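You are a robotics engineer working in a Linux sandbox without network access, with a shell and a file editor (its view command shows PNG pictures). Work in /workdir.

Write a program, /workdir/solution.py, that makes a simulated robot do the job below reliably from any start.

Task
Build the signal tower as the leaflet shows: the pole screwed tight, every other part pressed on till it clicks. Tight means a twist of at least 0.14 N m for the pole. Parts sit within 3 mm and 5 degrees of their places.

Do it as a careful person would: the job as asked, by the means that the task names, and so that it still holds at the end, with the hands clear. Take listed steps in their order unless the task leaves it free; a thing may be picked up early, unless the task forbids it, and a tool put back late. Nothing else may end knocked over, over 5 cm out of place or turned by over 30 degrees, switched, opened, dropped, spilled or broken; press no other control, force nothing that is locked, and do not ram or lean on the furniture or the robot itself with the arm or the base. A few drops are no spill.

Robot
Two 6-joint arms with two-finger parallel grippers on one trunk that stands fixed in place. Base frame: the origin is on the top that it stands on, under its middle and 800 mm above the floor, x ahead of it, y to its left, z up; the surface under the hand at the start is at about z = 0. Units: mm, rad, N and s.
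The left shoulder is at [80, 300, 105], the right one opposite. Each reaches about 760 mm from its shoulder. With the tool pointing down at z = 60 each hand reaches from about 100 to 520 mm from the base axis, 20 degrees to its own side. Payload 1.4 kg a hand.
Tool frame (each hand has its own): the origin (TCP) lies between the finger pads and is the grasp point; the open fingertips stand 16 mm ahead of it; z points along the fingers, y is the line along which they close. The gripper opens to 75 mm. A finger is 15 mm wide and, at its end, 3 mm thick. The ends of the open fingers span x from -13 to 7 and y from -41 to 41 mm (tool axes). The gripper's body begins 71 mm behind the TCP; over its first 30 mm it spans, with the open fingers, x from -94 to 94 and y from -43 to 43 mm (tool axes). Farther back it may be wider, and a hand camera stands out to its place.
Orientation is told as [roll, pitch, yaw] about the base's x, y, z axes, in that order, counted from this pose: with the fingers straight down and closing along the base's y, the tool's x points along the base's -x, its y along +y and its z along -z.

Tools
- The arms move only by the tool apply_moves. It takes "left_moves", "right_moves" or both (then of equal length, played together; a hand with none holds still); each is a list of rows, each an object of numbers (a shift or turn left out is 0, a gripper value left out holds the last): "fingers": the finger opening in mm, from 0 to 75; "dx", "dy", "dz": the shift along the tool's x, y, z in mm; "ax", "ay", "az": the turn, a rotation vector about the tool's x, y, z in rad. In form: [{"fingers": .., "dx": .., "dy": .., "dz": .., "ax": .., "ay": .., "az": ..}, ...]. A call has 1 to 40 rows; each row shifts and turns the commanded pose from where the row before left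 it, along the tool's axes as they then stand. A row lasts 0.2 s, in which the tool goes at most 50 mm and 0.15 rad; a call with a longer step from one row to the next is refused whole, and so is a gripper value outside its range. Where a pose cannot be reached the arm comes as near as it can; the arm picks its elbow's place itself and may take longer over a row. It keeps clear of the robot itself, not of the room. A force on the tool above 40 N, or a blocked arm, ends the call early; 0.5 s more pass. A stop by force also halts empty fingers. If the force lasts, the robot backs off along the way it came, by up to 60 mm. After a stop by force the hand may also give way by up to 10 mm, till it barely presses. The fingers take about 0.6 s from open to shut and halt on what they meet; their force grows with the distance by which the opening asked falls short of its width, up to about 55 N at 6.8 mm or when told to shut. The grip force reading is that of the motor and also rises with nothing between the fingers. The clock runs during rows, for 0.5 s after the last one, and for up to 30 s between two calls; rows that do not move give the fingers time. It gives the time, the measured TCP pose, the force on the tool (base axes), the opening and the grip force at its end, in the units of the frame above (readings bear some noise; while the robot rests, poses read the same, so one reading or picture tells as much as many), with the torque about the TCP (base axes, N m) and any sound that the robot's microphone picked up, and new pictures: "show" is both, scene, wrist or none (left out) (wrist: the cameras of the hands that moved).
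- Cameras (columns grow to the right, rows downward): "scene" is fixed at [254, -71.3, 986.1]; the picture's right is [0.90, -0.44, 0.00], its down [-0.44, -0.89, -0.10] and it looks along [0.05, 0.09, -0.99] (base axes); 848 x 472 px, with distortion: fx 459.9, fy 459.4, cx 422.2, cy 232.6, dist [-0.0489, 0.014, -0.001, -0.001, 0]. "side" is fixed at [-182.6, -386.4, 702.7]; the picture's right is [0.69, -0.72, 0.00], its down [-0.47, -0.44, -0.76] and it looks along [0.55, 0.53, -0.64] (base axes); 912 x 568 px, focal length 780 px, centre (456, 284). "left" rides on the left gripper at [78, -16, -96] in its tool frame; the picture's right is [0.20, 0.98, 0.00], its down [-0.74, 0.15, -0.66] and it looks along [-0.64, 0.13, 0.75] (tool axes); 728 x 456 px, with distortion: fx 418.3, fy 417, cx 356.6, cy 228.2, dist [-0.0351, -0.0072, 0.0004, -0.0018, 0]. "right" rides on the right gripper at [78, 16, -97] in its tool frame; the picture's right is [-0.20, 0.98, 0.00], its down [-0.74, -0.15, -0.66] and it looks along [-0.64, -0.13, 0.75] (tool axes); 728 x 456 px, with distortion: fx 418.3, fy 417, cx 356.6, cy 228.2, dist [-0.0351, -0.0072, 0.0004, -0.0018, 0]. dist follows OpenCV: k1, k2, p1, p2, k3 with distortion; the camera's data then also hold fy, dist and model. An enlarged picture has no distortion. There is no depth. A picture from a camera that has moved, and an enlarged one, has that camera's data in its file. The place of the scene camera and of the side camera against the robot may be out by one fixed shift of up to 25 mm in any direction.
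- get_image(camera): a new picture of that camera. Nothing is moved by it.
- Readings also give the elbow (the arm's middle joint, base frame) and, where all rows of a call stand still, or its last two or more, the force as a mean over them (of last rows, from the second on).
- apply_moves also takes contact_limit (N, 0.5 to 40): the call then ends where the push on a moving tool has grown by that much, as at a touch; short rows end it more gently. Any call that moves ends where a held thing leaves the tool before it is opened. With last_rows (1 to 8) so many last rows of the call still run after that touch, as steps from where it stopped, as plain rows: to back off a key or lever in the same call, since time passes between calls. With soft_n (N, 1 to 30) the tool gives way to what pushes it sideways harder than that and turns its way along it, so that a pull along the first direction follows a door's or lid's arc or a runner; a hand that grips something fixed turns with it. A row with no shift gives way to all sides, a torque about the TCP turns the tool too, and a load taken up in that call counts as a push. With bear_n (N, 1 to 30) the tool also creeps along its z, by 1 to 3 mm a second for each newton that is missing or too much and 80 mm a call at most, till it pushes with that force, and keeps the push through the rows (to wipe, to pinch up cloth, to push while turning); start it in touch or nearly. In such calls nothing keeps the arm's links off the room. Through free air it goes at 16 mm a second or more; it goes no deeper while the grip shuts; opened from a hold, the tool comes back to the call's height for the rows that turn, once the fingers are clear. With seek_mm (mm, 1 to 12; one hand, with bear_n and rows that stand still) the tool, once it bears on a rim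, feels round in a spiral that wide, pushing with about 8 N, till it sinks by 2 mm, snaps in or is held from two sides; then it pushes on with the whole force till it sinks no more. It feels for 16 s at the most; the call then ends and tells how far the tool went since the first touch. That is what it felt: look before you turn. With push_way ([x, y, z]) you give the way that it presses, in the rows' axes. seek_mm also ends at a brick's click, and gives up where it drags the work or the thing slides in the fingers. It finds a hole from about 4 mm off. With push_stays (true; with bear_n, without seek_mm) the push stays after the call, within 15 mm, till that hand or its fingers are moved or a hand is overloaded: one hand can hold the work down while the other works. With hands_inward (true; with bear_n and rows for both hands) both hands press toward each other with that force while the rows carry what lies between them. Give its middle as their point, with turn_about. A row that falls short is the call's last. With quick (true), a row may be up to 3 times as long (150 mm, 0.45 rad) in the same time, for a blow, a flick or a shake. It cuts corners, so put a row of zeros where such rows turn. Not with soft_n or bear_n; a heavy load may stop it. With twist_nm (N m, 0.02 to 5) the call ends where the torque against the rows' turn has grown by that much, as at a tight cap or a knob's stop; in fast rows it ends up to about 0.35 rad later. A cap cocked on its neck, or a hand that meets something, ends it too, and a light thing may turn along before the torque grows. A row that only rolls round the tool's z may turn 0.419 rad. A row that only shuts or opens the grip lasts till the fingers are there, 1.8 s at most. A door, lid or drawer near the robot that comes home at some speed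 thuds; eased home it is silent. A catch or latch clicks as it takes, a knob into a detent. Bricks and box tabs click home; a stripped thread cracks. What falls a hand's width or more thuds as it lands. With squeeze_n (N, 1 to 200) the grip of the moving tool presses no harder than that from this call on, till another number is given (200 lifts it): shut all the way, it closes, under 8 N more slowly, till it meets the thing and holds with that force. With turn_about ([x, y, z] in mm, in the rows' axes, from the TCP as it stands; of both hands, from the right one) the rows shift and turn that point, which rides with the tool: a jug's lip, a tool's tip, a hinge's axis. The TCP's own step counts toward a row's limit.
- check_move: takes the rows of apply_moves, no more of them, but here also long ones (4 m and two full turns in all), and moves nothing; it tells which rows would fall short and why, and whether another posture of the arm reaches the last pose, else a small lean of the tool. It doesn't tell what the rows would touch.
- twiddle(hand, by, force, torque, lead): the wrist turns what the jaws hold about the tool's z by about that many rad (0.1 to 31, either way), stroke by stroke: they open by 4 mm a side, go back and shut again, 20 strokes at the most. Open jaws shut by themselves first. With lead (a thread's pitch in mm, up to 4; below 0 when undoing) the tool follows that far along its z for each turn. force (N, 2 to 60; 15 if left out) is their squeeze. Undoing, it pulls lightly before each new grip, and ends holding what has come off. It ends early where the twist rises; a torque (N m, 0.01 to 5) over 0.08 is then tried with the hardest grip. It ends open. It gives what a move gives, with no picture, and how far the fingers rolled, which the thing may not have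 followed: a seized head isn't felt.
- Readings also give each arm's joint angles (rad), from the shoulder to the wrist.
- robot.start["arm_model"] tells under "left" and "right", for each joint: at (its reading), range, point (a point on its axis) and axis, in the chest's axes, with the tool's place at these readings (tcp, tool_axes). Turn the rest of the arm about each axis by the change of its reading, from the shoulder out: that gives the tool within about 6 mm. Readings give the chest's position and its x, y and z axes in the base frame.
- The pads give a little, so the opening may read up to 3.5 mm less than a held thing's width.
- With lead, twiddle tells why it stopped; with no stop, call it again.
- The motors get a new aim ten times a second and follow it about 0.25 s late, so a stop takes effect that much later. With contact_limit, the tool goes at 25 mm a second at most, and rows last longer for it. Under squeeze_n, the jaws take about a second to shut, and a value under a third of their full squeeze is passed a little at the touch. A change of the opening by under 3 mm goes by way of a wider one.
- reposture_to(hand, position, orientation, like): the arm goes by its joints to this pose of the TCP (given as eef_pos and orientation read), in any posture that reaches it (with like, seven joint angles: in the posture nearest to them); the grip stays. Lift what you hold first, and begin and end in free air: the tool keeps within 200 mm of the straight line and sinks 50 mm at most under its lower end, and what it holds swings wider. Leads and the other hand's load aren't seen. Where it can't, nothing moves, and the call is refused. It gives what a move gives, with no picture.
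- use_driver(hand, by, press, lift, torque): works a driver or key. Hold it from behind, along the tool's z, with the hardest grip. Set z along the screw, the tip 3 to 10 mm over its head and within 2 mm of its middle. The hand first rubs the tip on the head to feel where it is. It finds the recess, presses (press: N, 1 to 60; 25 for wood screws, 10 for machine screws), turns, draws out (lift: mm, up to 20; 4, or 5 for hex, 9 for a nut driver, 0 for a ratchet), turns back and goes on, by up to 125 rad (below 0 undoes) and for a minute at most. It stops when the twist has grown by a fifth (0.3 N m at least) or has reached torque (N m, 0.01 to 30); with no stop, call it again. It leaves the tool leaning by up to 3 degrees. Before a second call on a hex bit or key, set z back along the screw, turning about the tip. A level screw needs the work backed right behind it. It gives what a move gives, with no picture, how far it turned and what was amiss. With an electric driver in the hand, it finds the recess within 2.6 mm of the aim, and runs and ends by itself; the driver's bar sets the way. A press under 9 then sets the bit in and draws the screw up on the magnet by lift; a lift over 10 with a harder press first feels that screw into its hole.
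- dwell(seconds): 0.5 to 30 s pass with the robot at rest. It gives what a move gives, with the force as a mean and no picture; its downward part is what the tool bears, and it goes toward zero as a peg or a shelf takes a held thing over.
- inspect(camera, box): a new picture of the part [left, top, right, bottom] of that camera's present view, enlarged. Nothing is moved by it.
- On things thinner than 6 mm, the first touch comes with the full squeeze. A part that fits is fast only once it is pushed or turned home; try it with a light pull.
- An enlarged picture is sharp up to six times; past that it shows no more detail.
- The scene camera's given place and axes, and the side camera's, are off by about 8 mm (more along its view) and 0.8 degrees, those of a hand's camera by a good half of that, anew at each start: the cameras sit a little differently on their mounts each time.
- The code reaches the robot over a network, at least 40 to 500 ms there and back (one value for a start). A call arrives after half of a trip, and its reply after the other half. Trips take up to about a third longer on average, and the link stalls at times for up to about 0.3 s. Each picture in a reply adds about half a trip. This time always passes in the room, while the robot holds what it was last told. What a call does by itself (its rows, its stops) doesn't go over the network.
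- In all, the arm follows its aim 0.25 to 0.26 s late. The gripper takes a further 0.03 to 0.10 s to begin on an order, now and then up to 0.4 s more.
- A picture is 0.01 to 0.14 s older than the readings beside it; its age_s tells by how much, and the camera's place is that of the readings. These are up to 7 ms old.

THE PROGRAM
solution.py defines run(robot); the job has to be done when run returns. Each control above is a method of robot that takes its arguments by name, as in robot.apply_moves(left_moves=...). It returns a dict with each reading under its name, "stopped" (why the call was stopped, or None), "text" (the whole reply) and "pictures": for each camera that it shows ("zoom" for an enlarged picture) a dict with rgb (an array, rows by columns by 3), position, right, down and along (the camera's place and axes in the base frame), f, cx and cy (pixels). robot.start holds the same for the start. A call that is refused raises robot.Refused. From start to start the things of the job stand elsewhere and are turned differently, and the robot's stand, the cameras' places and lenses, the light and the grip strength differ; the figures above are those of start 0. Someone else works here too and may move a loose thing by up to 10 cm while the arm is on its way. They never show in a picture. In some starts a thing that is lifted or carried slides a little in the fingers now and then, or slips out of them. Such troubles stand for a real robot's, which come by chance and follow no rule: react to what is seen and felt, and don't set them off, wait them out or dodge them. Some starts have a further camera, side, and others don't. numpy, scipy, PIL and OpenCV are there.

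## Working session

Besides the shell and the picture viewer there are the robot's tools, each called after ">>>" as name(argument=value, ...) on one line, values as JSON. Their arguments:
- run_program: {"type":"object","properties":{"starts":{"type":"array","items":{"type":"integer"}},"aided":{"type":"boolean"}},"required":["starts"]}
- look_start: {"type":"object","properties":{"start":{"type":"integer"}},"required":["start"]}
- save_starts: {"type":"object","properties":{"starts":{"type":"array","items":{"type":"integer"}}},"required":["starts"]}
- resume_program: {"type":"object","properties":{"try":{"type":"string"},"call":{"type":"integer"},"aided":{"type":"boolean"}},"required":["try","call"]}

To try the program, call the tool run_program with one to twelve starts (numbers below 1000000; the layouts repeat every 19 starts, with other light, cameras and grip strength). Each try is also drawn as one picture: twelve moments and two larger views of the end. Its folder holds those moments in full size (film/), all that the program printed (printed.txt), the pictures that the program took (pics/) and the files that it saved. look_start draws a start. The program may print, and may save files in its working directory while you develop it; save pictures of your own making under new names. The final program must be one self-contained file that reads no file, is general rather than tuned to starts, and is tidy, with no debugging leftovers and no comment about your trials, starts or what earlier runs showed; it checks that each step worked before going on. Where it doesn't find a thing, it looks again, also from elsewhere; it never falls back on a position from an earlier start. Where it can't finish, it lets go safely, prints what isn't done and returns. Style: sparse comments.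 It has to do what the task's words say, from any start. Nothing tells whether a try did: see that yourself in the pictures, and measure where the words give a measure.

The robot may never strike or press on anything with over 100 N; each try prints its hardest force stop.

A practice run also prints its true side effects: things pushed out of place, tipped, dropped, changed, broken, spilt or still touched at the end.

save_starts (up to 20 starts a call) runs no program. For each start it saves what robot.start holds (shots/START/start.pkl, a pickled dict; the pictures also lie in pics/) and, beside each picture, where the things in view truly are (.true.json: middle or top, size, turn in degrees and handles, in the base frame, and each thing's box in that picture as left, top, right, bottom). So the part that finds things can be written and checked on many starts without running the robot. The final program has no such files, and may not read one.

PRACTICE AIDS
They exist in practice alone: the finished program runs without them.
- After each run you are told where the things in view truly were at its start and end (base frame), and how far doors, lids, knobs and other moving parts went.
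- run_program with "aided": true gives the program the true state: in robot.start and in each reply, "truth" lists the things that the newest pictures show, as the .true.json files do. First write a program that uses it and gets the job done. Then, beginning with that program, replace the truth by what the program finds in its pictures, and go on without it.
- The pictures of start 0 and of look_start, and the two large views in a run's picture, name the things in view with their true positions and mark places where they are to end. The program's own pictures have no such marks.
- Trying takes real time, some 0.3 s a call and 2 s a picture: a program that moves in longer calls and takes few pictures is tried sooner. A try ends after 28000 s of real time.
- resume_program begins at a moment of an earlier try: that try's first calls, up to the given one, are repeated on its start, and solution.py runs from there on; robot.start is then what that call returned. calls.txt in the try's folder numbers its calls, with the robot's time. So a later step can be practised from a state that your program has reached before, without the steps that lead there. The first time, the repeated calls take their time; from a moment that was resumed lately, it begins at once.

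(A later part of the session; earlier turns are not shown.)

```bash
cd /workdir && wc -l src/*.py && cat src/d_arm.py src/e_world.py
```

```text
  115 src/a_geometry.py
  126 src/b_shapes.py
  363 src/c_vision.py
  163 src/d_arm.py
  179 src/e_world.py
  189 src/f_plan.py
  425 src/g_build.py
  102 src/xdev.py
 1662 total


# ---------------------------------------------------------------- arms

# How far an arm may differ from its data: joint offsets, base shift, the camera's shift and turn, and its focal length.
ARM_SPREAD = np.array([.01, .005, .008, .035, .04, .035, 1.5, 1.5, 1.5, 3, 3, 7, .005, .005, .005, .004])


class Arm:
    """An arm with its calibration. Poses and joint angles are the true ones, unless they are called read."""
    FRICTION = np.array([.005, .010, .012, .009, .006, .006])
    STIFFNESS = np.array([80., 80, 80, 10, 10, 10])

    def __init__(self, robot, name):
        self.robot, self.name = robot, name
        start = robot.start
        self.side = 1 if name == "left" else -1
        points = np.array(start["arm_model"][name]["point"]) + start["chest position"]
        self.nominal = Chain(np.array([*points[0, :2], points[1, 2]]))
        self.parked = np.array([self.side * 1.55, -.25, 1.75, .9, 0, 0])
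        self.take(start)
        self.aim, self.grip, self.held, self.latched = self.read.copy(), 75., None, False
        self.plain = start["pictures"][name]
        p, R = self.nominal.pose(self.read)
        t, C = camera_pose(self.plain)
        self.mount = (t - p) @ R, R.T @ C
        self.lever = self.nominal.jacobian(self.read, p)[:3]
        self.adjust(np.zeros(len(ARM_SPREAD)))

    def adjust(self, errors):
        """Takes on a calibration. The readings tend to be true at the start pose, so the base moves against the offsets."""
        self.offsets, shift, self.mount_error, stretch = np.split(errors, [6, 9, 15])
        self.chain = Chain(self.nominal.base + shift - .8 * self.lever @ self.offsets)
        self.zoom = 1 + stretch[0]

    def take(self, reply):
        R = Rotation.from_euler("xyz", reply[self.name + "_orientation"]).as_matrix() @ DOWN
        self.read = self.nominal.joints(np.array(reply[self.name + "_eef_pos"]), R)
        self.opening = reply[self.name + "_opening"]
        self.reply = reply
        for sound in re.findall("snap|click|pop", "".join(re.findall("heard:.*", reply["text"]))):
            self.latched = sound != "pop"

    @property
    def q(self):
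        return self.read + self.offsets

    def pose(self, q=None):
        return self.chain.pose(self.q if q is None else q)

    def joints(self, p, R):
        return self.chain.joints(p, R)

    def room(self, q):
        """The distance to the nearest joint limit; negative where q can't be had."""
        both = np.stack([q, q - self.offsets])
        return np.nan_to_num(np.minimum(both - Chain.LOW, Chain.HIGH - both).min((0, -1)), nan=-1)

    def grips(self, shape):
        return -5 < self.opening - 2 * shape.radius < 2.5

    def camera(self, q):
        p, R = self.pose(q)
        C = R @ self.mount[1]
        return p + R @ self.mount[0] + C @ self.mount_error[:3], C @ rot(self.mount_error[3:])

    def eye(self, q, picture=None):
        """The hand's camera in a posture, with a picture if there is one."""
        (p, R), opening = self.pose(q), self.opening
        fingers = [lambda X: in_fingers((X - p) @ R, opening, 1.5)]
        eye = View(picture, *self.camera(q), fingers) if picture else Eye(self.plain, *self.camera(q), fingers)
        eye.f = eye.f * self.zoom
        return eye

    def look(self, at=None, half=None):
        """A picture of the hand's camera; with at, enlarged to about half mm around that point."""
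        if at is None:
            return self.eye(self.q, self.robot.get_image(camera=self.name)["pictures"][self.name])
        eye = self.eye(self.q)
        reach = eye.size * np.clip(half * eye.scale(at) / eye.size[1], .09, .49)
        u = np.clip(eye.project(at), reach, eye.size - reach)
        box = np.r_[u - reach, u + reach].round().tolist()
        return self.eye(self.q, self.robot.inspect(camera=self.name, box=box)["pictures"]["zoom"])

    def between(self, a, b, step):
        """Postures from a (left out) to b, no more than a row apart."""
        p, R = self.nominal.pose(np.linspace(a, b, 9))
        rows = max(length(np.diff(p, axis=0)).max() / step, length(rotvec(R[:-1].transpose(0, 2, 1) @ R[1:])).max() / .135)
        return list(np.linspace(a, b, int(8 * rows) + 2)[1:])

    def play(self, stations, fingers=None, step=40., **options):
        """Moves through postures, with one row for each that is near."""
        self.grip = self.grip if fingers is None else fingers
        if np.isnan(stations).any():
            raise Setback("a pose is out of reach")
        path = [self.aim]
        for q in [*stations, stations[-1]]:
            path += self.between(path[-1], np.clip(q - self.offsets, Chain.LOW + .004, Chain.HIGH - .004), step)
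        for first in range(1, len(path), 40):
            aims = np.array(path[first - 1:first + 40])
            p, R = self.nominal.pose(aims)
            steps = np.c_[np.einsum("nij,ni->nj", R[:-1], np.diff(p, axis=0)), rotvec(R[:-1].transpose(0, 2, 1) @ R[1:])]
            rows = [dict(zip(("dx", "dy", "dz", "ax", "ay", "az"), row.tolist())) for row in steps]
            rows[0]["fingers"] = float(self.grip)
            self.take(self.robot.apply_moves(**{self.name + "_moves": rows}, **options))
            self.aim = aims[-1]
            if self.reply["stopped"] or "out of reach" in self.reply["text"]:
                self.aim = self.read.copy()
                raise Setback(self.reply["stopped"] or "a pose is out of reach")

    def fingers(self, opening, **options):
        self.play([self.aim + self.offsets] * 3, opening, **options)

    def synchronise(self):
        """Rows are relative, and stops lose count of them: this tells the arm its aim outright."""
        p, R = self.nominal.pose(self.aim)
        self.take(self.robot.reposture_to(hand=self.name, position=p.tolist(), like=list(self.reply[self.name + "_joint angles"]),
                                          orientation=Rotation.from_matrix(R @ DOWN).as_euler("xyz").tolist()))

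    def line(self, p, R, step=6.):
        """Postures along the straight way to a pose."""
        p0, R0 = self.pose()
        s = np.linspace(0, 1, int(length(p - p0) / step) + 2)[1:, None]
        return self.joints(p0 + s * (p - p0), R0 @ rot(s * rotvec(R0.T @ R)))

    def glide(self, p, R, within=np.inf, step=6.):
        """A short, exact move: each joint is led by as much as friction holds it back. Gives the miss."""
        for _ in range(3):
            way = self.line(p, R, step)
            self.play(way + self.FRICTION * np.tanh((way - self.q) / .002))
            miss = length(p - self.pose()[0])
            if miss < within:
                break
        return miss

    def loaded(self, q, point, force):
        """The aim with which the soft joints, held in posture q, push with a force at a point."""
        return q + force @ self.chain.jacobian(q, point)[:3] / 1000 / self.STIFFNESS


def calibrate(arms, sightings, tips):
    """Adjusts the arms so that all sightings agree on the foot. Gives the foot's place, and the worst miss.

    sightings holds (arm, read joints, the foot's middle and axes in the camera's frame), tips each arm's fingertips in it.
    """
    def feet():
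        return [(t + C @ (p * [1, 1, arm.zoom]), C @ R) for arm, read, p, R in sightings for t, C in [arm.camera(read + arm.offsets)]]

    def misses(x):
        out = [x[3:]]
        for arm, tip, errors in zip(arms, tips, x[3:].reshape(len(arms), -1)):
            arm.adjust(errors * ARM_SPREAD)
            t, C = arm.mount
            out.append((t + C @ (arm.mount_error[:3] + rot(arm.mount_error[3:]) @ (tip * [1, 1, arm.zoom])) - TIP) / .6)
        for p, R in feet():
            out += [(p - [*x[:2], 0]) / 1.2, np.r_[R[:2, 2], np.sin(4 * (bearing(R[:, 0]) - x[2])) / 4] / .005]
        return np.concatenate(out)

    p, R = feet()[0]
    x = least_squares(misses, np.r_[p[:2], bearing(R[:, 0]), np.zeros(len(ARM_SPREAD) * len(arms))]).x
    misses(x)
    foot = np.r_[x[:2], 0]
    return foot, max(length(p - foot) for p, _ in feet())


# ---------------------------------------------------------------- the table from above

AREA = np.array([[40., -380], [640, 520]])
BOARD_TOP, RACK_TOP, CLUTTER_TOP = 12., 24., 75.
LEAFLET_SIZE, LEAFLET_LEAN = np.array([420., 297]), np.radians(64)


def top_view(robot, scale=1.25):
    """Enlarged pictures of the scene camera, joined into one that looks straight down with x up and y to the left."""
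    plain = robot.get_image(camera="scene")["pictures"]["scene"]
    whole = View(plain, *camera_pose(plain))
    x, y = np.meshgrid(*(np.arange(high, low, -1 / scale) for low, high in AREA.T), indexing="ij")
    X = np.dstack([x, y, 0 * x])
    u = whole.project(X)
    shown, coarse = whole.holds(u, 1), sample(whole.rgb, u)
    low, high = u[shown].min(0), u[shown].max(0)
    counts = np.ceil((high - low) / whole.size / whole.scale(X[shown].mean(0)) * scale - .15).astype(int)
    total, weight = coarse * 1e-3, np.full(x.shape + (1,), 1e-3)
    for corner in np.transpose(grid(*map(range, counts))):
        box = np.clip(low + (high - low) / counts * [corner, corner + 1] + [[-8], [8]], 0, whole.size)
        picture = robot.inspect(camera="scene", box=box.round().ravel().tolist())["pictures"]["zoom"]
        tile = Eye(picture, *camera_pose(picture))
        u = tile.project(X)
        depth = np.clip(np.minimum(u, tile.size - 1 - u).min(-1) - 2, 0, 40) * shown
        if depth.any():
            fine = sample(picture["rgb"], u)
            gain = np.median((coarse[depth > 0] + 1.) / (fine[depth > 0] + 1.), 0)
            total, weight = total + fine * gain * depth[..., None] ** 2, weight + depth[..., None] ** 2
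    cy, cx = (AREA[1] - whole.t[:2]) * scale
    picture = dict(rgb=np.clip(total / weight, 0, 255).astype(np.uint8), f=scale * whole.t[2], cx=cx, cy=cy)
    return View(picture, whole.t, np.array([[0., -1, 0], [-1, 0, 0], [0, 0, -1]]))


def leaflet_frame(yaw):
    """Axes along the leaflet's lower edge, up its face, and into it."""
    return about(2, yaw) @ about(1, np.pi / 2 - LEAFLET_LEAN) @ np.array([[0., 0, 1], [1, 0, 0], [0, 1, 0]])


def find_leaflet(view):
    """The middle of the leaflet's lower edge and its yaw: where white paper begins along three sides."""
    paper, half = view.tone.min(2), LEAFLET_SIZE[0] / 2
    rim = np.array([(s, 0, 0, 1) for s in np.linspace(-half, half, 41)]
                   + [(side * half, up, -side, 0) for side in (1, -1) for up in range(10, 130, 12)])
    best = np.array([520., 50, 0])
    for reach, step, depth in (((110, 150, .06), (3, 6, .02), 3.5), ((4, 10, .02), (1, 2, .005), 1.5)):
        x, y, yaw = grid(*(middle + np.arange(-far, far * 1.01, by) for middle, far, by in zip(best, reach, step)))
        axes = leaflet_frame(yaw)[..., :2].transpose(0, 2, 1)
        inner, outer = (sample(paper, view.project(np.c_[x, y, 0 * x][:, None] + (rim[:, :2] + d * rim[:, 2:]) @ axes))
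                        for d in (depth, -depth))
        best = np.c_[x, y, yaw][np.clip(inner - outer, -.5, 3).mean(1).argmax()]
    return np.array([*best[:2], 0]), best[2]


def find_layers(view, things):
    """(height, distance map) for the blue boards, for what is fixed on them, and for clutter."""
    def flat(image, height):
        x, y = np.meshgrid(*(np.arange(low, high) for low, high in AREA.T), indexing="ij")
        return sample(np.float32(image), view.project(np.dstack([x, y, 0 * x + height])))

    def blobs(mask, size):
        return cv2.morphologyEx(np.uint8(mask), cv2.MORPH_OPEN, np.ones((size, size)))

    free = np.ones(view.rgb.shape[:2], np.uint8)
    for shape, pose in things:
        hull = cv2.convexHull(np.int32(view.project(view.outline(shape, pose, 3.)[0])))
        cv2.polylines(cv2.fillPoly(free, [hull], 0), [hull], True, 0, 9)
    blue = cv2.morphologyEx(blobs(flat(view.tint("blue"), BOARD_TOP) > .7, 15), cv2.MORPH_CLOSE, np.ones((45, 45)))
    boards = np.zeros_like(blue)
    for contour in cv2.findContours(blue, cv2.RETR_EXTERNAL, cv2.CHAIN_APPROX_SIMPLE)[0]:
        if cv2.contourArea(contour) > 6000:
            cv2.fillPoly(boards, [np.int32(cv2.boxPoints(cv2.minAreaRect(contour)))], 1)
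    racks = blobs(cv2.erode(boards, np.ones((7, 7))) * flat(free * (view.tint("blue") < .3), RACK_TOP - 3) > .5, 6)
    sharp = view.grain * free[..., None] * view.contrast / (view.contrast + .1)
    texture = cv2.GaussianBlur(length(sharp), (0, 0), 10) - length(cv2.GaussianBlur(sharp, (0, 0), 10))
    clutter = blobs(flat(texture, BOARD_TOP) * (1 - boards) > .2, 20)
    return [(height, cv2.distanceTransform(1 - mask, cv2.DIST_L2, 5) - cv2.distanceTransform(mask, cv2.DIST_L2, 5))
            for height, mask in ((BOARD_TOP, boards), (RACK_TOP, racks), (RACK_TOP, clutter))]


def outside(*excess):
    """Signed distance to a box, from how far a point lies beyond each pair of its faces."""
    return np.sqrt(sum(np.maximum(e, 0) ** 2 for e in excess)) + np.minimum(np.maximum.reduce(excess), 0)


def cylinder(X, pose, radius, height):
    d = X - pose.p
    h = d @ pose.axis
    return outside(np.sqrt(np.maximum(np.einsum("...i,...i", d, d) - h * h, 0)) - radius, abs(h - height / 2) - height / 2)


class World:
    """What stands on the table. The tower is kept in the base frame, all else on the scene camera's map of it."""

    def __init__(self, arms):
        self.fixtures = [(Pose(np.zeros(3), UP), 65, 900)]
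        self.fixtures += [(Pose(arm.chain.base * [1, 1, 0], UP), 44, 150) for arm in arms]
        self.parked = {arm.side: (Pose(shoulder, unit(elbow - shoulder)), 60, Chain.UPPER + 60)
                       for arm in arms for shoulder, elbow, *_ in [arm.chain.links(arm.parked)]}
        self.leaflet, self.layers = (np.array([470., 50, 0]), 0.), []
        self.leads, self.misses = {}, []
        self.foot, self.built = None, [BASE]
        self.pairs, self.gain, self.shift = [], 1 + 0j, 0j

    def real(self, X):
        w = self.gain * (X[..., 0] + 1j * X[..., 1]) + self.shift
        return np.stack([w.real, w.imag, X[..., 2]], -1)

    def mapped(self, X):
        w = (X[..., 0] + 1j * X[..., 1] - self.shift) / self.gain
        return np.stack([w.real, w.imag, X[..., 2]], -1)

    def register(self, mapped, real):
        """Ties the map to the base frame by one more point, unless the thing there has moved meanwhile."""
        a, b = complex(*mapped[:2]), complex(*real[:2])
        if self.pairs and abs(self.gain * a + self.shift - b) > 6 + .05 * min(abs(a - known) for known, _ in self.pairs):
            return
        self.pairs.append((a, b))
        da, db = (np.array(self.pairs) - np.mean(self.pairs, 0)).T
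        self.gain = (db @ da.conj() + 1e4) / (da @ da.conj() + 1e4)
        self.shift = b - self.gain * a

    def seat(self, part):
        return Pose(self.foot + part.seat * UP, UP)

    def tower(self):
        return [] if self.foot is None else [(part.shape, self.seat(part)) for part in self.built]

    def loose(self, without=None):
        return [(part.shape, pose) for part, (_, pose) in self.leads.items() if part is not without and part not in self.built]

    def behind_leaflet(self, X):
        s, u, n = np.moveaxis((X - self.leaflet[0]) @ leaflet_frame(self.leaflet[1]), -1, 0)
        return outside(abs(s) - LEAFLET_SIZE[0] / 2, u - LEAFLET_SIZE[1], -n)

    def away(self, X):
        """For each layer: its height, and how far beside it these points of the map are."""
        cell = np.clip(X[..., :2] - AREA[0], 0, AREA[1] - AREA[0] - 1).astype(int)
        return [(height, distances[cell[..., 0], cell[..., 1]]) for height, distances in self.layers]

    def update(self, view, parts):
        """Takes in a top view. Parts that no longer show where they did are looked for anew."""
        tower = [(shape, Pose(self.mapped(pose.p), UP)) for shape, pose in self.tower()]
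        view.blockers = [solid(shape, pose, 3.) for shape, pose in tower[1:]]
        self.leaflet = find_leaflet(view)
        for part in [BASE, *parts]:
            score, pose = self.leads.get(part, (0, None))
            if pose is None or (likeness(view, part, pose) < score - .2 and view.share_seen(part.shape, pose) > .9) or part is BASE:
                self.leads.pop(part, None)
                self.leads.update(self.best_lead(view, part))
        if BASE in self.leads:
            foot = self.real(self.leads[BASE][1].p) * [1, 1, 0]
            if self.foot is None or length(foot - self.foot) > 10:
                self.foot = foot
        self.layers = find_layers(view, tower + [(part.shape, pose) for part, (_, pose) in self.leads.items()])

    def best_lead(self, view, part):
        misses, half = [spot for missed, spot in self.misses if missed is part], part.shape.height / 2
        ranked = []
        for _, pose in search_all(view, part, thorough=len(misses) > 1):
            level = resting_height(part.shape, pose.axis) + (0 if part is BASE else BOARD_TOP / 2)
            middle, score = view.on_level(view.project(pose.at(half)), level), likeness(view, part, pose)
            if self.behind_leaflet(middle) > 0 and score > .15:
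                doubt = .3 * sum(length(middle - spot) < 20 for spot in misses)
                ranked.append((score - doubt, Pose(middle - half * pose.axis, pose.axis)))
        if not ranked:
            return {}
        pose = max(ranked, key=lambda r: r[0])[1]
        return {part: (likeness(view, part, pose), pose)}

    def gap(self, X, without=None):
        """Distance from points to the nearest obstacle other than the table."""
        M = self.mapped(X)
        gaps = [cylinder(X, *fixture) for fixture in self.fixtures] + [self.behind_leaflet(M)]
        gaps += [cylinder(X, pose, *bulk) for shape, pose in self.tower() for bulk in shape.bulk]
        gaps += [cylinder(M - BOARD_TOP / 2 * UP, pose, *shape.bulk[0]) for shape, pose in self.loose(without)]
        layers = [outside(away, X[..., 2] - height) for height, away in self.away(M)]
        return np.min(gaps + layers[:2] + [np.maximum(unsure, 2.5) for unsure in layers[2:]], 0)
```

```bash
cd /workdir && cat src/f_plan.py
```

```text
# ---------------------------------------------------------------- paths and grasps

# Balls that fill a finger (x, z, radius) and the rest of the left hand (x, y, z, radius), in the tool's frame.
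FINGER_BALLS = np.array([(5, 14.5, 1.5), (0, 14.5, 1.5), (-5, 14.5, 1.5), (4, 7, 3), (-3, 7, 3), (-10, 7, 3),
                         (3, -2, 4.5), (-6, -2, 4.5), (-15, -2, 4.5), (2, -14, 7), (-12, -14, 7), (-25, -14, 7),
                         (0, -28, 10), (-18, -28, 10), (-36, -28, 10), (-2, -44, 14), (-28, -44, 14), (-54, -44, 14),
                         (-8, -60, 14), (-45, -60, 14), (-80, -60, 14)])
HAND_BALLS = np.array([(-44, 15, -98, 32), (-44, -15, -98, 32), (-5, 0, -98, 30), (-70, 0, -92, 26), (-44, 0, -135, 35),
                       (35, -5, -120, 14), (60, -10, -118, 14), (88, -16, -107, 22)])
# Where a part's axis may cross the pads (x, z, cost), and at which of its heights.
PAD_POINTS = np.array([(0, 5, 0), (0, 10, .8), (-2, 11.5, 1.5), (2, 11.5, 1.5)])
GRIP_HEIGHTS = {POLE: (28, 38, 16), TERMINAL: (17, 22), LAMP: (21, 24), LENS: (23, 29), COVER: (10.5, 12.5)}
BACK_OFF, HOPELESS, STROKE_STEP = 55., 60., 7.5


def clearance(world, arm, q, opening, without=None):
    """For postures q: the gaps of the hand's, the load's and the links' balls to obstacles, and to the table.

    The robot keeps clear of itself by its readings, so that is checked too; those gaps are well known and count double.
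    """
    x, z, r = FINGER_BALLS.T
    balls = [np.c_[x, side * (opening / 2 + r), z, r] for side in (1, -1)] + [HAND_BALLS * [1, arm.side, 1, 1]]
    if arm.held and arm.held[0] is not without:
        shape, hold = arm.held[0].shape, arm.held[1]
        balls += [[(*hold.at(h), shape.radius * 1.15) for h in shape.height * np.array([.3, .7])]]
    balls, gaps = np.vstack(balls), []
    for shoulder, elbow, wrist, cross, p, R in (arm.nominal.links(q - arm.offsets), arm.chain.links(q)):
        hand = p[..., None, :] + balls[:, :3] @ np.swapaxes(R, -1, -2)
        links = np.stack([cross, wrist, *(elbow + k * (wrist - elbow) for k in (0, .25, .5, .75)), (shoulder + elbow) / 2], -2)
        d, upper = hand - shoulder[..., None, :], unit(elbow - shoulder)[..., None, :]
        own = length(d - upper * np.clip((d * upper).sum(-1, keepdims=True), 0, Chain.UPPER)) - np.where(balls[:, 0] > 50, 30, 44)
        X, radii = np.concatenate([hand, links], -2), np.r_[balls[:, 3], [45] * links.shape[-2]]
        gap = cylinder(X, *world.parked[-arm.side])
        gap[..., :len(balls)] = np.minimum(gap[..., :len(balls)], own)
        gaps.append(2 * (gap - radii))
    return np.min(gaps + [world.gap(X, without) - radii], 0), X[..., 2] - radii


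def shifted(arm, q, shift):
    """The posture with the TCP shifted, and the tool leaning outward no more than it must; None if there is none."""
    p, R = arm.pose(q)
    options = arm.joints(p + shift, rot(np.outer(np.radians(np.arange(0, 60, 3)), heading(q[0] - np.pi / 2))) @ R)
    options = options[arm.room(options) > .03]
    return options[0] if len(options) else None


def route(world, arm, goal):
    """Stations to a posture that keep off what is known, and above what may not be."""
    def detours(q):
        vias = [shifted(arm, q, up * UP - back * heading(q[0])) for up, back in zip(*grid((0, 40, 85, 140, 220), (0, 100)))]
        return np.array([q] + [via for via in vias[1:] if via is not None])

    def cost(a, b):
        path = np.linspace(a, b, 18)
        gap, low = (d.min(-1) for d in clearance(world, arm, path, max(arm.opening, arm.grip)))
        tip = np.gradient(arm.pose(path)[0], axis=0)
        way = length(tip) + 6 * length(b - a)
        return (way * (1 + (np.maximum(35 - gap, 0) / 5) ** 2 + 500 * (np.minimum(gap, low) < 2))
                + length(tip[..., :2]) * np.maximum(CLUTTER_TOP - low, 0) / 3).sum(0)

    first, last = detours(arm.q), detours(goal)
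    total = cost(first[:1], first)[:, None] + cost(first[:, None], last[None]) + cost(last, last[:1])
    i, j = np.unravel_index(total.argmin(), total.shape)
    return ([first[i]] if i else []) + ([last[j]] if j else []) + [goal]


def viewpoints(world, arm, target, distances, without=None):
    """Postures from which the hand's camera sees a point above the fingers, and their lines of sight."""
    lean, side, roll, distance = grid(np.radians(np.arange(-5, 62, 8)), np.radians(np.arange(-45, 46, 15)),
                                      np.radians(np.arange(-90, 91, 22.5)), distances)
    R = about(2, bearing(target - arm.chain.base)) @ about(1, -lean) @ about(0, side) @ about(2, roll) @ DOWN
    sight = R @ arm.mount[1] @ unit(np.array([0, -.22, 1]))
    q = arm.joints(target - distance[:, None] * sight - R @ arm.mount[0], R)
    fine = arm.room(q) > .1
    q, sight, distance = q[fine], sight[fine], distance[fine]
    gaps, heights = clearance(world, arm, q, 75.)
    ray = target - sight[:, None] * np.linspace(60, distance, 8).T[..., None]
    fine = (gaps.min(-1) > 25) & (heights.min(-1) > CLUTTER_TOP - 10) & (world.gap(ray, without).min(-1) > 12)
    return q[fine], sight[fine]


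def wide(part):
    """The opening with which the fingers come down around a part."""
    return 2 * part.shape.radius + 15


def holds_of(part):
    """The ways to hold a part, as poses in the tool's frame, and what speaks against each."""
    slant, point, height = grid(np.radians(np.arange(-150, 151, 10)), range(len(PAD_POINTS)), GRIP_HEIGHTS[part.shape])
    axis = np.c_[np.sin(slant), 0 * slant, -np.cos(slant)]
    x, z, cost = PAD_POINTS[point].T
    return Pose(np.c_[x, 0 * x, z] - height[:, None] * axis, axis), cost + abs(height - height[0]) / 12


def tool_poses(pose, holds, turns):
    """Tool poses, by hold and by turn about the part's axis, that put the held part in a pose."""
    level = unit(np.cross(pose.axis, UP + [1e-3, 0, 0]))
    outer = np.array([np.cross(level, pose.axis), level, pose.axis]).T @ about(2, turns)
    across = unit(np.cross([0, 1, 0], holds.axis))
    inner = np.stack([across, np.cross(holds.axis, across), holds.axis], -2).reshape(-1, 1, 3, 3)
    R = outer @ inner
    return pose.p - (R @ holds.p.reshape(-1, 1, 3, 1))[..., 0], R


def grasp_costs(world, arm, part, p, R, rise):
    """How awkward and how tight each tool pose is, with room to back off and to lift by rise. Also gives the postures."""
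    q = np.array([arm.joints(p + shift, R) for shift in (0, -BACK_OFF / 2 * R[..., 2], -BACK_OFF * R[..., 2], rise * UP)])
    room = arm.room(q).min(0)
    fine, cost = room > .04, np.full(room.shape, np.inf)
    gaps = np.minimum(*clearance(world, arm, q[:2, fine], wide(part), part))
    finger = np.interp(FINGER_BALLS[:, 1], [-40, 7], [14, 4])
    wanted = np.r_[finger, finger, [20] * (gaps.shape[-1] - 2 * len(finger))]
    cost[fine] = (3 * (np.maximum(1 - gaps / wanted, 0) ** 2).sum(-1).max(0) + 25 * (gaps.min((0, -1)) < -1)
                  + 3 * ramp(room[fine], .2, .04) ** 2 + .15 * (q[0, fine, 4:] ** 2).sum(-1))
    return cost, q[0]


def best_grasps(world, arm, part, pose, holds, step=15., rise=30.):
    """For each hold of a part in a pose: the least cost, and the posture that has it."""
    cost, q = grasp_costs(world, arm, part, *tool_poses(pose, holds, np.radians(np.arange(0, 360, step))), rise)
    return cost.min(1), q[np.arange(len(q)), cost.argmin(1)]


def rise_over_tower(world, part, but=None):
    """How far over its seat a part is when it clears the tower's top, parts of one shape left out."""
    return max(pose.p[2] + shape.height for shape, pose in world.tower() if shape is not but) - part.seat


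def mounting_costs(world, arm, part, holds, step=15.):
    """Fingertips that reach lower than the part would land on the tower before it is home."""
    cost, q = best_grasps(world, arm, part, world.seat(part), holds, step, rise_over_tower(world, part) + 25)
    slant = np.degrees(np.arctan2(holds.axis[..., 0], -holds.axis[..., 2]))
    tips = np.minimum(*(((corner - holds.p) * holds.axis).sum(-1) for corner in ([FINGER_EDGE, 0, 16], [FINGER_X[-1], 0, 16])))
    return cost + ((slant + 20) / 45) ** 2 + 2 * ramp(tips, 4.5, 1.5) + HOPELESS * (tips < .5), q


def stagings(world, part):
    """Poses in which a part could be put down on a free bit of the table."""
    spots = np.transpose(grid(np.arange(200, 421, 20.), np.arange(-160, 261, 20.), [0.]))
    room = np.min([world.gap(spots + z * UP, part) for z in (2, 40)], 0)
    tower = length(spots - world.foot)
    merit = np.minimum(room, 70) + np.minimum(tower, 200) / 8 - length(spots - [300, 50, 0]) / 20
    poses = []
    for _ in range(2):
        spot = spots[merit.argmax()]
        merit[length(spots - spot) < 120] -= 100
        poses += [Pose(spot, UP)] + [Pose(spot + part.shape.radius * UP - part.shape.height / 2 * axis, axis)
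                                     for axis in heading(np.radians(np.arange(0, 360, 30)))]
    return poses


def plan_grasp(world, arms, part, pose, failed):
    """The best way to take a part to the tower: (arm, hold, posture, None), or with a pose to put it down in first."""
    holds, own = holds_of(part)
    picks = [best_grasps(world, arm, part, pose, holds) for arm in arms]
    picking = np.array([cost + own + sum(10 * ramp(length(q - other), .6, .2) for other in failed) for cost, q in picks])
    picking[np.isnan(picking)] = np.inf
    mounting = np.array([mounting_costs(world, arm, part, holds)[0] for arm in arms])
    plans = [(picking + mounting, None)]
    if plans[0][0].min() > 16:
        for staging in stagings(world, part):
            there = np.array([best_grasps(world, arm, part, staging, holds, 30. if staging.tilt < 45 else 180.)[0] for arm in arms])
            toll = 8 + 8 * (part.shape is (LAMP if staging.tilt < 45 else COVER))
            plans.append((picking + there + toll + min((there + own + mounting).min(), 40), staging))
    cost, staging = min(plans, key=lambda plan: plan[0].min())
    if cost.min() > 2 * HOPELESS:
        raise Setback("no hand can get at it")
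    a, h = np.unravel_index(cost.argmin(), cost.shape)
    return arms[a], Pose(holds.p[h], holds.axis[h]), picks[a][1][h], staging


def plan_strokes(world, arms, pole):
    """The arm, and its tool poses from the start to the end of the longest clockwise stroke around the pole."""
    slant = np.radians(np.arange(-40, 41, 10))
    axis = np.c_[np.sin(slant), 0 * slant, -np.cos(slant)]
    p, R = tool_poses(pole, Pose([0, 0, 5] - 34 * axis, axis), -np.radians(np.arange(0, 720, STROKE_STEP)))
    strokes = []
    for arm in arms:
        cost, q = grasp_costs(world, arm, STACK[0], p, R, 0.)
        steady = (np.maximum(cost[:, 1:], cost[:, :-1]) < 5) & (abs(np.diff(q, axis=1)).max(-1) < .3)
        for h, row in enumerate(steady):
            for run, in ndimage.find_objects(ndimage.label(row)[0]):
                span = slice(run.start, min(run.stop, run.start + 28) + 1)
                strokes.append((span.stop - span.start - 12 * abs(slant[h]), arm, p[h, span], R[h, span]))
    if not strokes:
        raise Setback("no hand has room to turn the pole")
    return max(strokes, key=lambda stroke: stroke[0])[1:]
```

```bash
cd /workdir && sed -n 1,330p src/g_build.py
```

```text
# ---------------------------------------------------------------- the job

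POLE_UNSCREWED, TIGHT_TWIST = 5.3, .2
PRESSES = (5, 9, 13, 18, 24)
HOPS = np.vstack([np.zeros(3), 2.7 * heading(np.radians([0, 180, 60, 240, 120, 300])), 5 * heading(np.arange(10) * 1.9), np.zeros(3)])


class Builder:
    def __init__(self, robot):
        self.robot = robot
        self.arms = [Arm(robot, "left"), Arm(robot, "right")]
        self.world = World(self.arms)
        self.on_tower, self.upset, self.turned = False, False, 0.
        self.setbacks, self.tried_grasps, self.tried_sights = 0, [], []

    def go(self, arm, q, fingers=None):
        """To a posture through free air, with the other arm out of the way."""
        for other in self.arms:
            if other is not arm:
                self.park(other)
        arm.play(route(self.world, arm, q), fingers)
        arm.synchronise()

    def park(self, arm):
        goal = arm.parked + arm.offsets
        if abs(arm.q - goal).max() > .1:
            arm.play(route(self.world, arm, goal))
            arm.synchronise()

    def survey(self):
        for arm in sorted(self.arms, key=lambda arm: -arm.pose()[0][2]):
            self.park(arm)
        in_hand = [arm.held[0] for arm in self.arms if arm.held]
        self.world.update(top_view(self.robot), [part for part in STACK if part not in self.world.built + in_hand])
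        if BASE not in self.world.leads:
            raise Setback("the foot is not in sight")

    # ------------------------------------------------------------ calibration

    def calibrate(self):
        """Both hands look at the foot from many sides; that shows how their true poses differ from the read ones."""
        world = self.world
        self.survey()
        before = world.leads[BASE][1].p
        sightings, tips = zip(*map(self.tour, self.arms))
        foot, miss = calibrate(self.arms, sum(sightings, []), tips)
        self.survey()
        if miss > 7 or length(world.leads[BASE][1].p - before) > 4:
            for arm in self.arms:
                arm.adjust(0 * ARM_SPREAD)
            raise Setback("the foot was moved")
        world.foot = foot
        world.register(before, foot)

    def tour(self, arm, count=7):
        """Gives an arm's sightings of the foot, and where its camera sees the fingertips."""
        foot = Pose(self.world.foot, UP)
        postures, sights = viewpoints(self.world, arm, foot.at(10), (250, 310, 380))
        postures = postures[sights[:, 2] < -.5]
        if len(postures) < 2 * count:
            raise Setback("the foot can't be looked at")
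        spread = postures * [3, 2, 2, 1.5, 1.3, .7]
        chosen = [self.setbacks * 7 % len(spread) if self.setbacks else length(spread - spread.mean(0)).argmin()]
        while len(chosen) < count + 4:
            chosen.append(length(spread[:, None] - spread[chosen]).min(1).argmax())
        sightings, views = [], []
        while chosen and len(sightings) < count:
            self.go(arm, postures[chosen.pop(abs(postures[chosen[:count - len(sightings)]] - arm.q).max(1).argmin())], 75)
            views.append(arm.look())
            score, pose = refind(views[-1], BASE, foot, 85, (-20, -10, 0, 10, 20), reach=4)
            if score > .4:
                view = arm.look(pose.at(10), 72)
                screws = find_screws(view, fit(view, FOOT, pose))
                sightings += [(arm, arm.read, *screws)] if screws else []
        if len(sightings) < count - 2:
            raise Setback("the foot is not where it was")
        return sightings, find_tips(views, *arm.mount, 75.)

    # ------------------------------------------------------------ finding and taking a part

    def look_around_tower(self, arm, at=None, half=None, without=None):
        """A picture in which the parts of the tower, all but one, are known to hide what is behind them."""
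        view = arm.look(at, half)
        view.blockers += [solid(part.shape, self.world.seat(part)) for part in self.world.built[1:] if part is not without]
        return view

    def inspect(self, part, guess):
        """Looks at a part closely, from up to three sides. Gives its pose, or None if it isn't there."""
        shape, views, poses = part.shape, [], []
        for _ in range(3):
            middle, options = guess.at(shape.height / 2), []
            for arm in self.arms:
                q, sight = viewpoints(self.world, arm, middle, (190, 230, 290), part)
                cost = (2 * abs(sight[:, 2] + .78) + 4 * ramp(abs(sight @ guess.axis), .3 if guess.tilt > 60 else .78, 1)
                        + length(arm.pose(q)[0] - middle) / 100 + .3 * length(q[:, 4:]) + .5 * length(q - arm.q)
                        + sum(5 * ramp(sight @ other, .75, 1) for other in self.tried_sights[-4:]))
                options += [(c, arm, posture) for c, posture in zip(cost, q)]
            if not options:
                return None
            _, arm, q = min(options, key=lambda option: option[0])
            self.go(arm, q, 75)
            view = self.look_around_tower(arm, middle, shape.radius + 40, part)
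            views.append(view)
            self.tried_sights.append(unit(middle - view.t))
            poses += search_close(view, part, guess)
            ranked = sorted(((score + .03 * pose.axis[2], pose) for score, pose in (compare(views, part, p) for p in poses)), key=lambda r: -r[0])
            best, guess = ranked[0]
            rival = max([score for score, pose in ranked if degrees_between(pose.axis, guess.axis) > 12], default=0)
            if best < .35:
                return None
            if best > .78 - .08 * len(views) and best - rival > .07 and abs(self.tried_sights[-1] @ guess.axis) < .9:
                break
        return guess if best > .45 else None

    def sweep(self, part):
        """Looks over the table with the hands' cameras, first where the tower hides it from above."""
        world, half = self.world, part.shape.height / 2
        spots = [world.foot + [20, 90, 0], world.foot + [20, -90, 0], *np.transpose(grid((400., 220.), (280, 60, -160), [0]))]
        for spot in spots:
            options = [(sight[2] + .1 * length(q - arm.q), arm, q) for arm in self.arms
                       for q, sight in zip(*viewpoints(world, arm, spot, (300, 380)))]
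            if options:
                _, arm, q = min(options, key=lambda option: option[0])
                self.go(arm, q, 75)
                for score, guess in search_all(self.look_around_tower(arm), part, thorough=True)[:1]:
                    pose = score > .35 and world.gap(guess.at(half), part) > -10 and self.inspect(part, guess)
                    if pose:
                        return pose

    def locate(self, part):
        world, half = self.world, part.shape.height / 2
        if self.on_tower:
            self.on_tower = False
            pose = self.inspect(part, Pose(world.seat(part).at(4), UP))
            if pose:
                return pose
        _, lead = world.leads.get(part, (0, None))
        pose = lead and self.inspect(part, Pose(world.real(lead.p), lead.axis))
        if pose:
            world.register(lead.at(half), pose.at(half))
            return pose
        world.leads.pop(part, None)
        world.misses.append((part, lead.at(half) if lead else np.zeros(3)))
        pose = sum(missed is part for missed, _ in world.misses) % 3 == 0 and self.sweep(part)
        if not pose:
            raise Setback("it is not in sight")
        return pose

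    def approach(self, arm, part, pose, q):
        """Stops short of a grasp and gives the part's pose as seen from there."""
        shape, (p, R) = part.shape, arm.pose(q)
        self.go(arm, arm.joints(p - BACK_OFF * R[:, 2], R), wide(part))
        view = arm.look(pose.at(shape.height / 2), shape.height / 2 + shape.radius + 8)
        score, found = refind(view, part, pose, 10, prior=pose, spread=(4, 4, 2), tilt_spread=2.)
        if score < .68:
            other_score, other = refind(view, part, pose, 16, (-8, 0, 8), tip=True, prior=pose, spread=(8, 8, 8), tilt_spread=10.)
            if other_score > score + .03:
                score, found = other_score, other
        if score < .45 or likeness(view, part, found) < .3:
            raise Setback("it is no longer there")
        return found

    def pick(self, arm, part, found, hold, R):
        shape = part.shape
        p = found.p - R @ hold.p
        arm.glide(p - 25 * R[:, 2], R, 3., step=12.)
        if arm.glide(p, R, 2.) > 3.5:
            raise Setback("the fingers met something")
        arm.fingers(0, squeeze_n=200)
        arm.fingers(0)
        if not arm.grips(shape):
            raise Setback("the grasp missed")
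        arm.held = part, found.within(*arm.pose())
        self.world.leads.pop(part, None)
        arm.glide(p + 30 * UP, R)
        self.check_hold(arm)

    def check_hold(self, arm):
        """Measures how the part sits in the fingers now. It can only have slid or turned along the pads."""
        (part, hold), (p, R), opening = arm.held, arm.pose(), arm.opening
        shape, half = part.shape, part.shape.height / 2
        if not arm.grips(shape):
            raise Setback("it slipped out")
        view = arm.look(p + R @ hold.at(half), half + shape.radius + 5)
        view.t, view.R, view.blockers = (view.t - p) @ R, R.T @ view.R, [lambda X: in_fingers(X, opening, 1.)]
        axis = unit(hold.axis * [1, 0, 1])
        hold = Pose(hold.at(half) * [1, 0, 1] - half * axis, axis)
        score, found = refind(view, part, hold, 14, tip=True, prior=hold, spread=(3, .7, 3), tilt_spread=(.5, 8.))
        axis = unit(found.axis * [1, 0, 1])
        arm.held = part, Pose(found.at(half) - half * axis, axis) if score > .4 else hold

    def let_go(self, arm, opening):
        arm.fingers(opening)
        arm.held = None
        self.back_off(arm)

    def back_off(self, arm):
        p, R = arm.pose()
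        for shift in ([40 * UP] if arm.held else []) + [-BACK_OFF * R[:, 2], -BACK_OFF / 2 * R[:, 2]]:
            if arm.room(arm.line(p + shift, R)).min() > -.01:
                return arm.glide(p + shift, R, step=12.)

    def put_down(self, arm, poses):
        part, hold = arm.held
        cost, q, pose = min(((*best_grasps(self.world, arm, part, pose, hold), pose) for pose in poses), key=lambda o: o[0][0])
        if cost[0] > HOPELESS:
            raise Setback("there is no place to put it down")
        p, R = arm.pose(q[0])
        self.go(arm, arm.joints(p + 30 * UP, R))
        arm.glide(p - UP, R, step=4.)
        self.let_go(arm, wide(part))
        return pose

    def fetch(self, part):
        """Takes a part so that it can go on the tower, if need be by putting it down the right way round first."""
        pose = self.locate(part)
        for _ in range(7):
            arm, hold, q, staging = plan_grasp(self.world, self.arms, part, pose, self.tried_grasps)
            planned, pose = pose, self.approach(arm, part, pose, q)
            if degrees_between(planned.axis, pose.axis) > 6:
                continue
            self.tried_grasps.append(q)
            self.pick(arm, part, pose, hold, turn_between(planned.axis, pose.axis) @ arm.pose(q)[1])
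            self.tried_grasps.pop()
            if staging is None:
                return arm
            self.tried_sights = []
            pose = self.inspect(part, self.put_down(arm, [staging]))
            if pose is None:
                raise Setback("it rolled away")
        raise Setback("it can't be turned the right way round")

    # ------------------------------------------------------------ putting a part on

    def sight_tower(self, arm, p, R):
        """From near a tool pose: measures where the tower stands, by its topmost wide part. Gives how far off that was."""
        world = self.world
        anchor = [part for part in world.built if part.shape.radius > 20][-1]
        seat, above = world.seat(anchor), world.tower()[world.built.index(anchor) + 1:]

        def blockers(q):
            held = [(arm.held[0].shape, arm.held[1].out_of(*arm.pose(q)))] if arm.held else []
            return [solid(*thing, 2.) for thing in above + held]

        def merit(shift):
            q = arm.joints(p + shift, R)
            if arm.room(q) < .02 or np.min(clearance(world, arm, q, arm.grip if not arm.held else arm.opening)) < 3:
                return -9 - length(shift)
            eye = arm.eye(q)
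            eye.blockers += blockers(q)
            return min(eye.share_seen(anchor.shape, seat), .7) - length(shift) / 250

        level = unit(np.cross(R[:, 1], UP))
        shift = max((a * level + b * R[:, 1] + c * UP for a, b, c in zip(*grid((0, -30, 30, -60, 60), (0, -40, 40), (0, 20)))), key=merit)
        self.go(arm, arm.joints(p + shift, R))
        if arm.held:
            self.check_hold(arm)
        view = arm.look(seat.at(anchor.shape.height / 2), anchor.shape.radius + 25)
        view.blockers += blockers(arm.q)
        score, pose = refind(view, anchor, seat, 20, prior=seat, spread=(15, 15, 1.5), tilt_spread=.5)
        if score < .45:
            raise Setback("the tower is not where it was")
        off = pose.at(anchor.shape.height / 2) - seat.at(anchor.shape.height / 2)
        world.foot = world.foot + off * [1, 1, 0]
        return off

    def mount(self, arm):
        """Sets the held part on the tower and presses until it clicks; the pole is only set on its stud."""
        world, (part, hold) = self.world, arm.held
        cost, q = mounting_costs(world, arm, part, hold, 5.)
        if cost[0] > HOPELESS / 2 or self.setbacks % 3 == 2 and self.on_tower:
            self.on_tower = False
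            self.put_down(arm, stagings(world, part))
            raise Setback("it sits badly in the fingers")
        (p, R), rise = arm.pose(q[0]), rise_over_tower(world, part)
        off = self.sight_tower(arm, p + (rise + 18) * UP, R)
        hold, rest = arm.held[1], POLE_UNSCREWED * (part.shape is POLE)
        R = turn_between(R @ hold.axis, UP) @ R
        p = world.seat(part).at(rest + off[2] / 2) - R @ hold.p
        self.on_tower, arm.latched = True, False
        arm.glide(p + (rise - rest + 12) * UP, R, 3., step=12.)
        try:
            self.feel_home(arm, part, p, R, rise_over_tower(world, part, LAMP) - rest)
        except Setback:
            if not arm.latched:
                raise
        world.built.append(part)
        arm.play([arm.q])
        self.let_go(arm, wide(part))
        if not (self.stands(arm, part, rest) and (arm.latched or part.shape is POLE)):
            world.built.pop()
            raise Setback("it came off again")
        self.on_tower, self.turned = False, 0.

    def feel_home(self, arm, part, p, R, entry):
        """Lowers the part to the tool pose p, R. Where it lands on a rim, which is entry mm higher, it hops to a spot nearby."""
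        for hop in HOPS @ about(2, bearing(np.cross(R[:, 1], UP))).T:
            arm.glide(p + hop + (entry + 4) * UP, R)
            arm.glide(p + hop, R, step=4.)
            for force in PRESSES:
                if arm.latched:
                    return
                here = arm.pose()[0]
                arm.play([arm.loaded(arm.joints(np.r_[here[:2], p[2]], R), self.world.seat(part).p, -force * UP)], step=12.)
                height = arm.pose()[0][2] - p[2]
                if arm.latched or (part.shape is POLE and abs(height) < entry / 2):
                    return
                if height < -5:
                    raise Setback("nothing is under it")
                if height > entry / 2 + 1 or part.shape is POLE:
                    break
        raise Setback("it doesn't go in")

    def stands(self, arm, part, rest):
        """Whether a part that was just let go is seen on the tower."""
        half, seat = part.shape.height / 2, Pose(self.world.seat(part).at(rest), UP)
        view = arm.look(seat.at(half), half + part.shape.radius + 5)
        if refind(view, part, seat, 4, prior=seat, spread=(3, 3, 3), tilt_spread=1.5)[0] > .5:
            return True
        pose = self.inspect(part, seat)
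        return pose is not None and length(pose.at(half) - seat.at(half)) < 12 and pose.tilt < 10

    def stroke(self, arm, way, at):
        """Goes round the pole from way[at] to the first posture, grips, and turns. Gives where it ended, and the twists."""
        arm.play(way[at::-1])
        arm.synchronise()
        arm.glide(*arm.pose(way[0]), 2.)
        arm.fingers(0, squeeze_n=34 if self.turned < 4 * 360 else 50)
```

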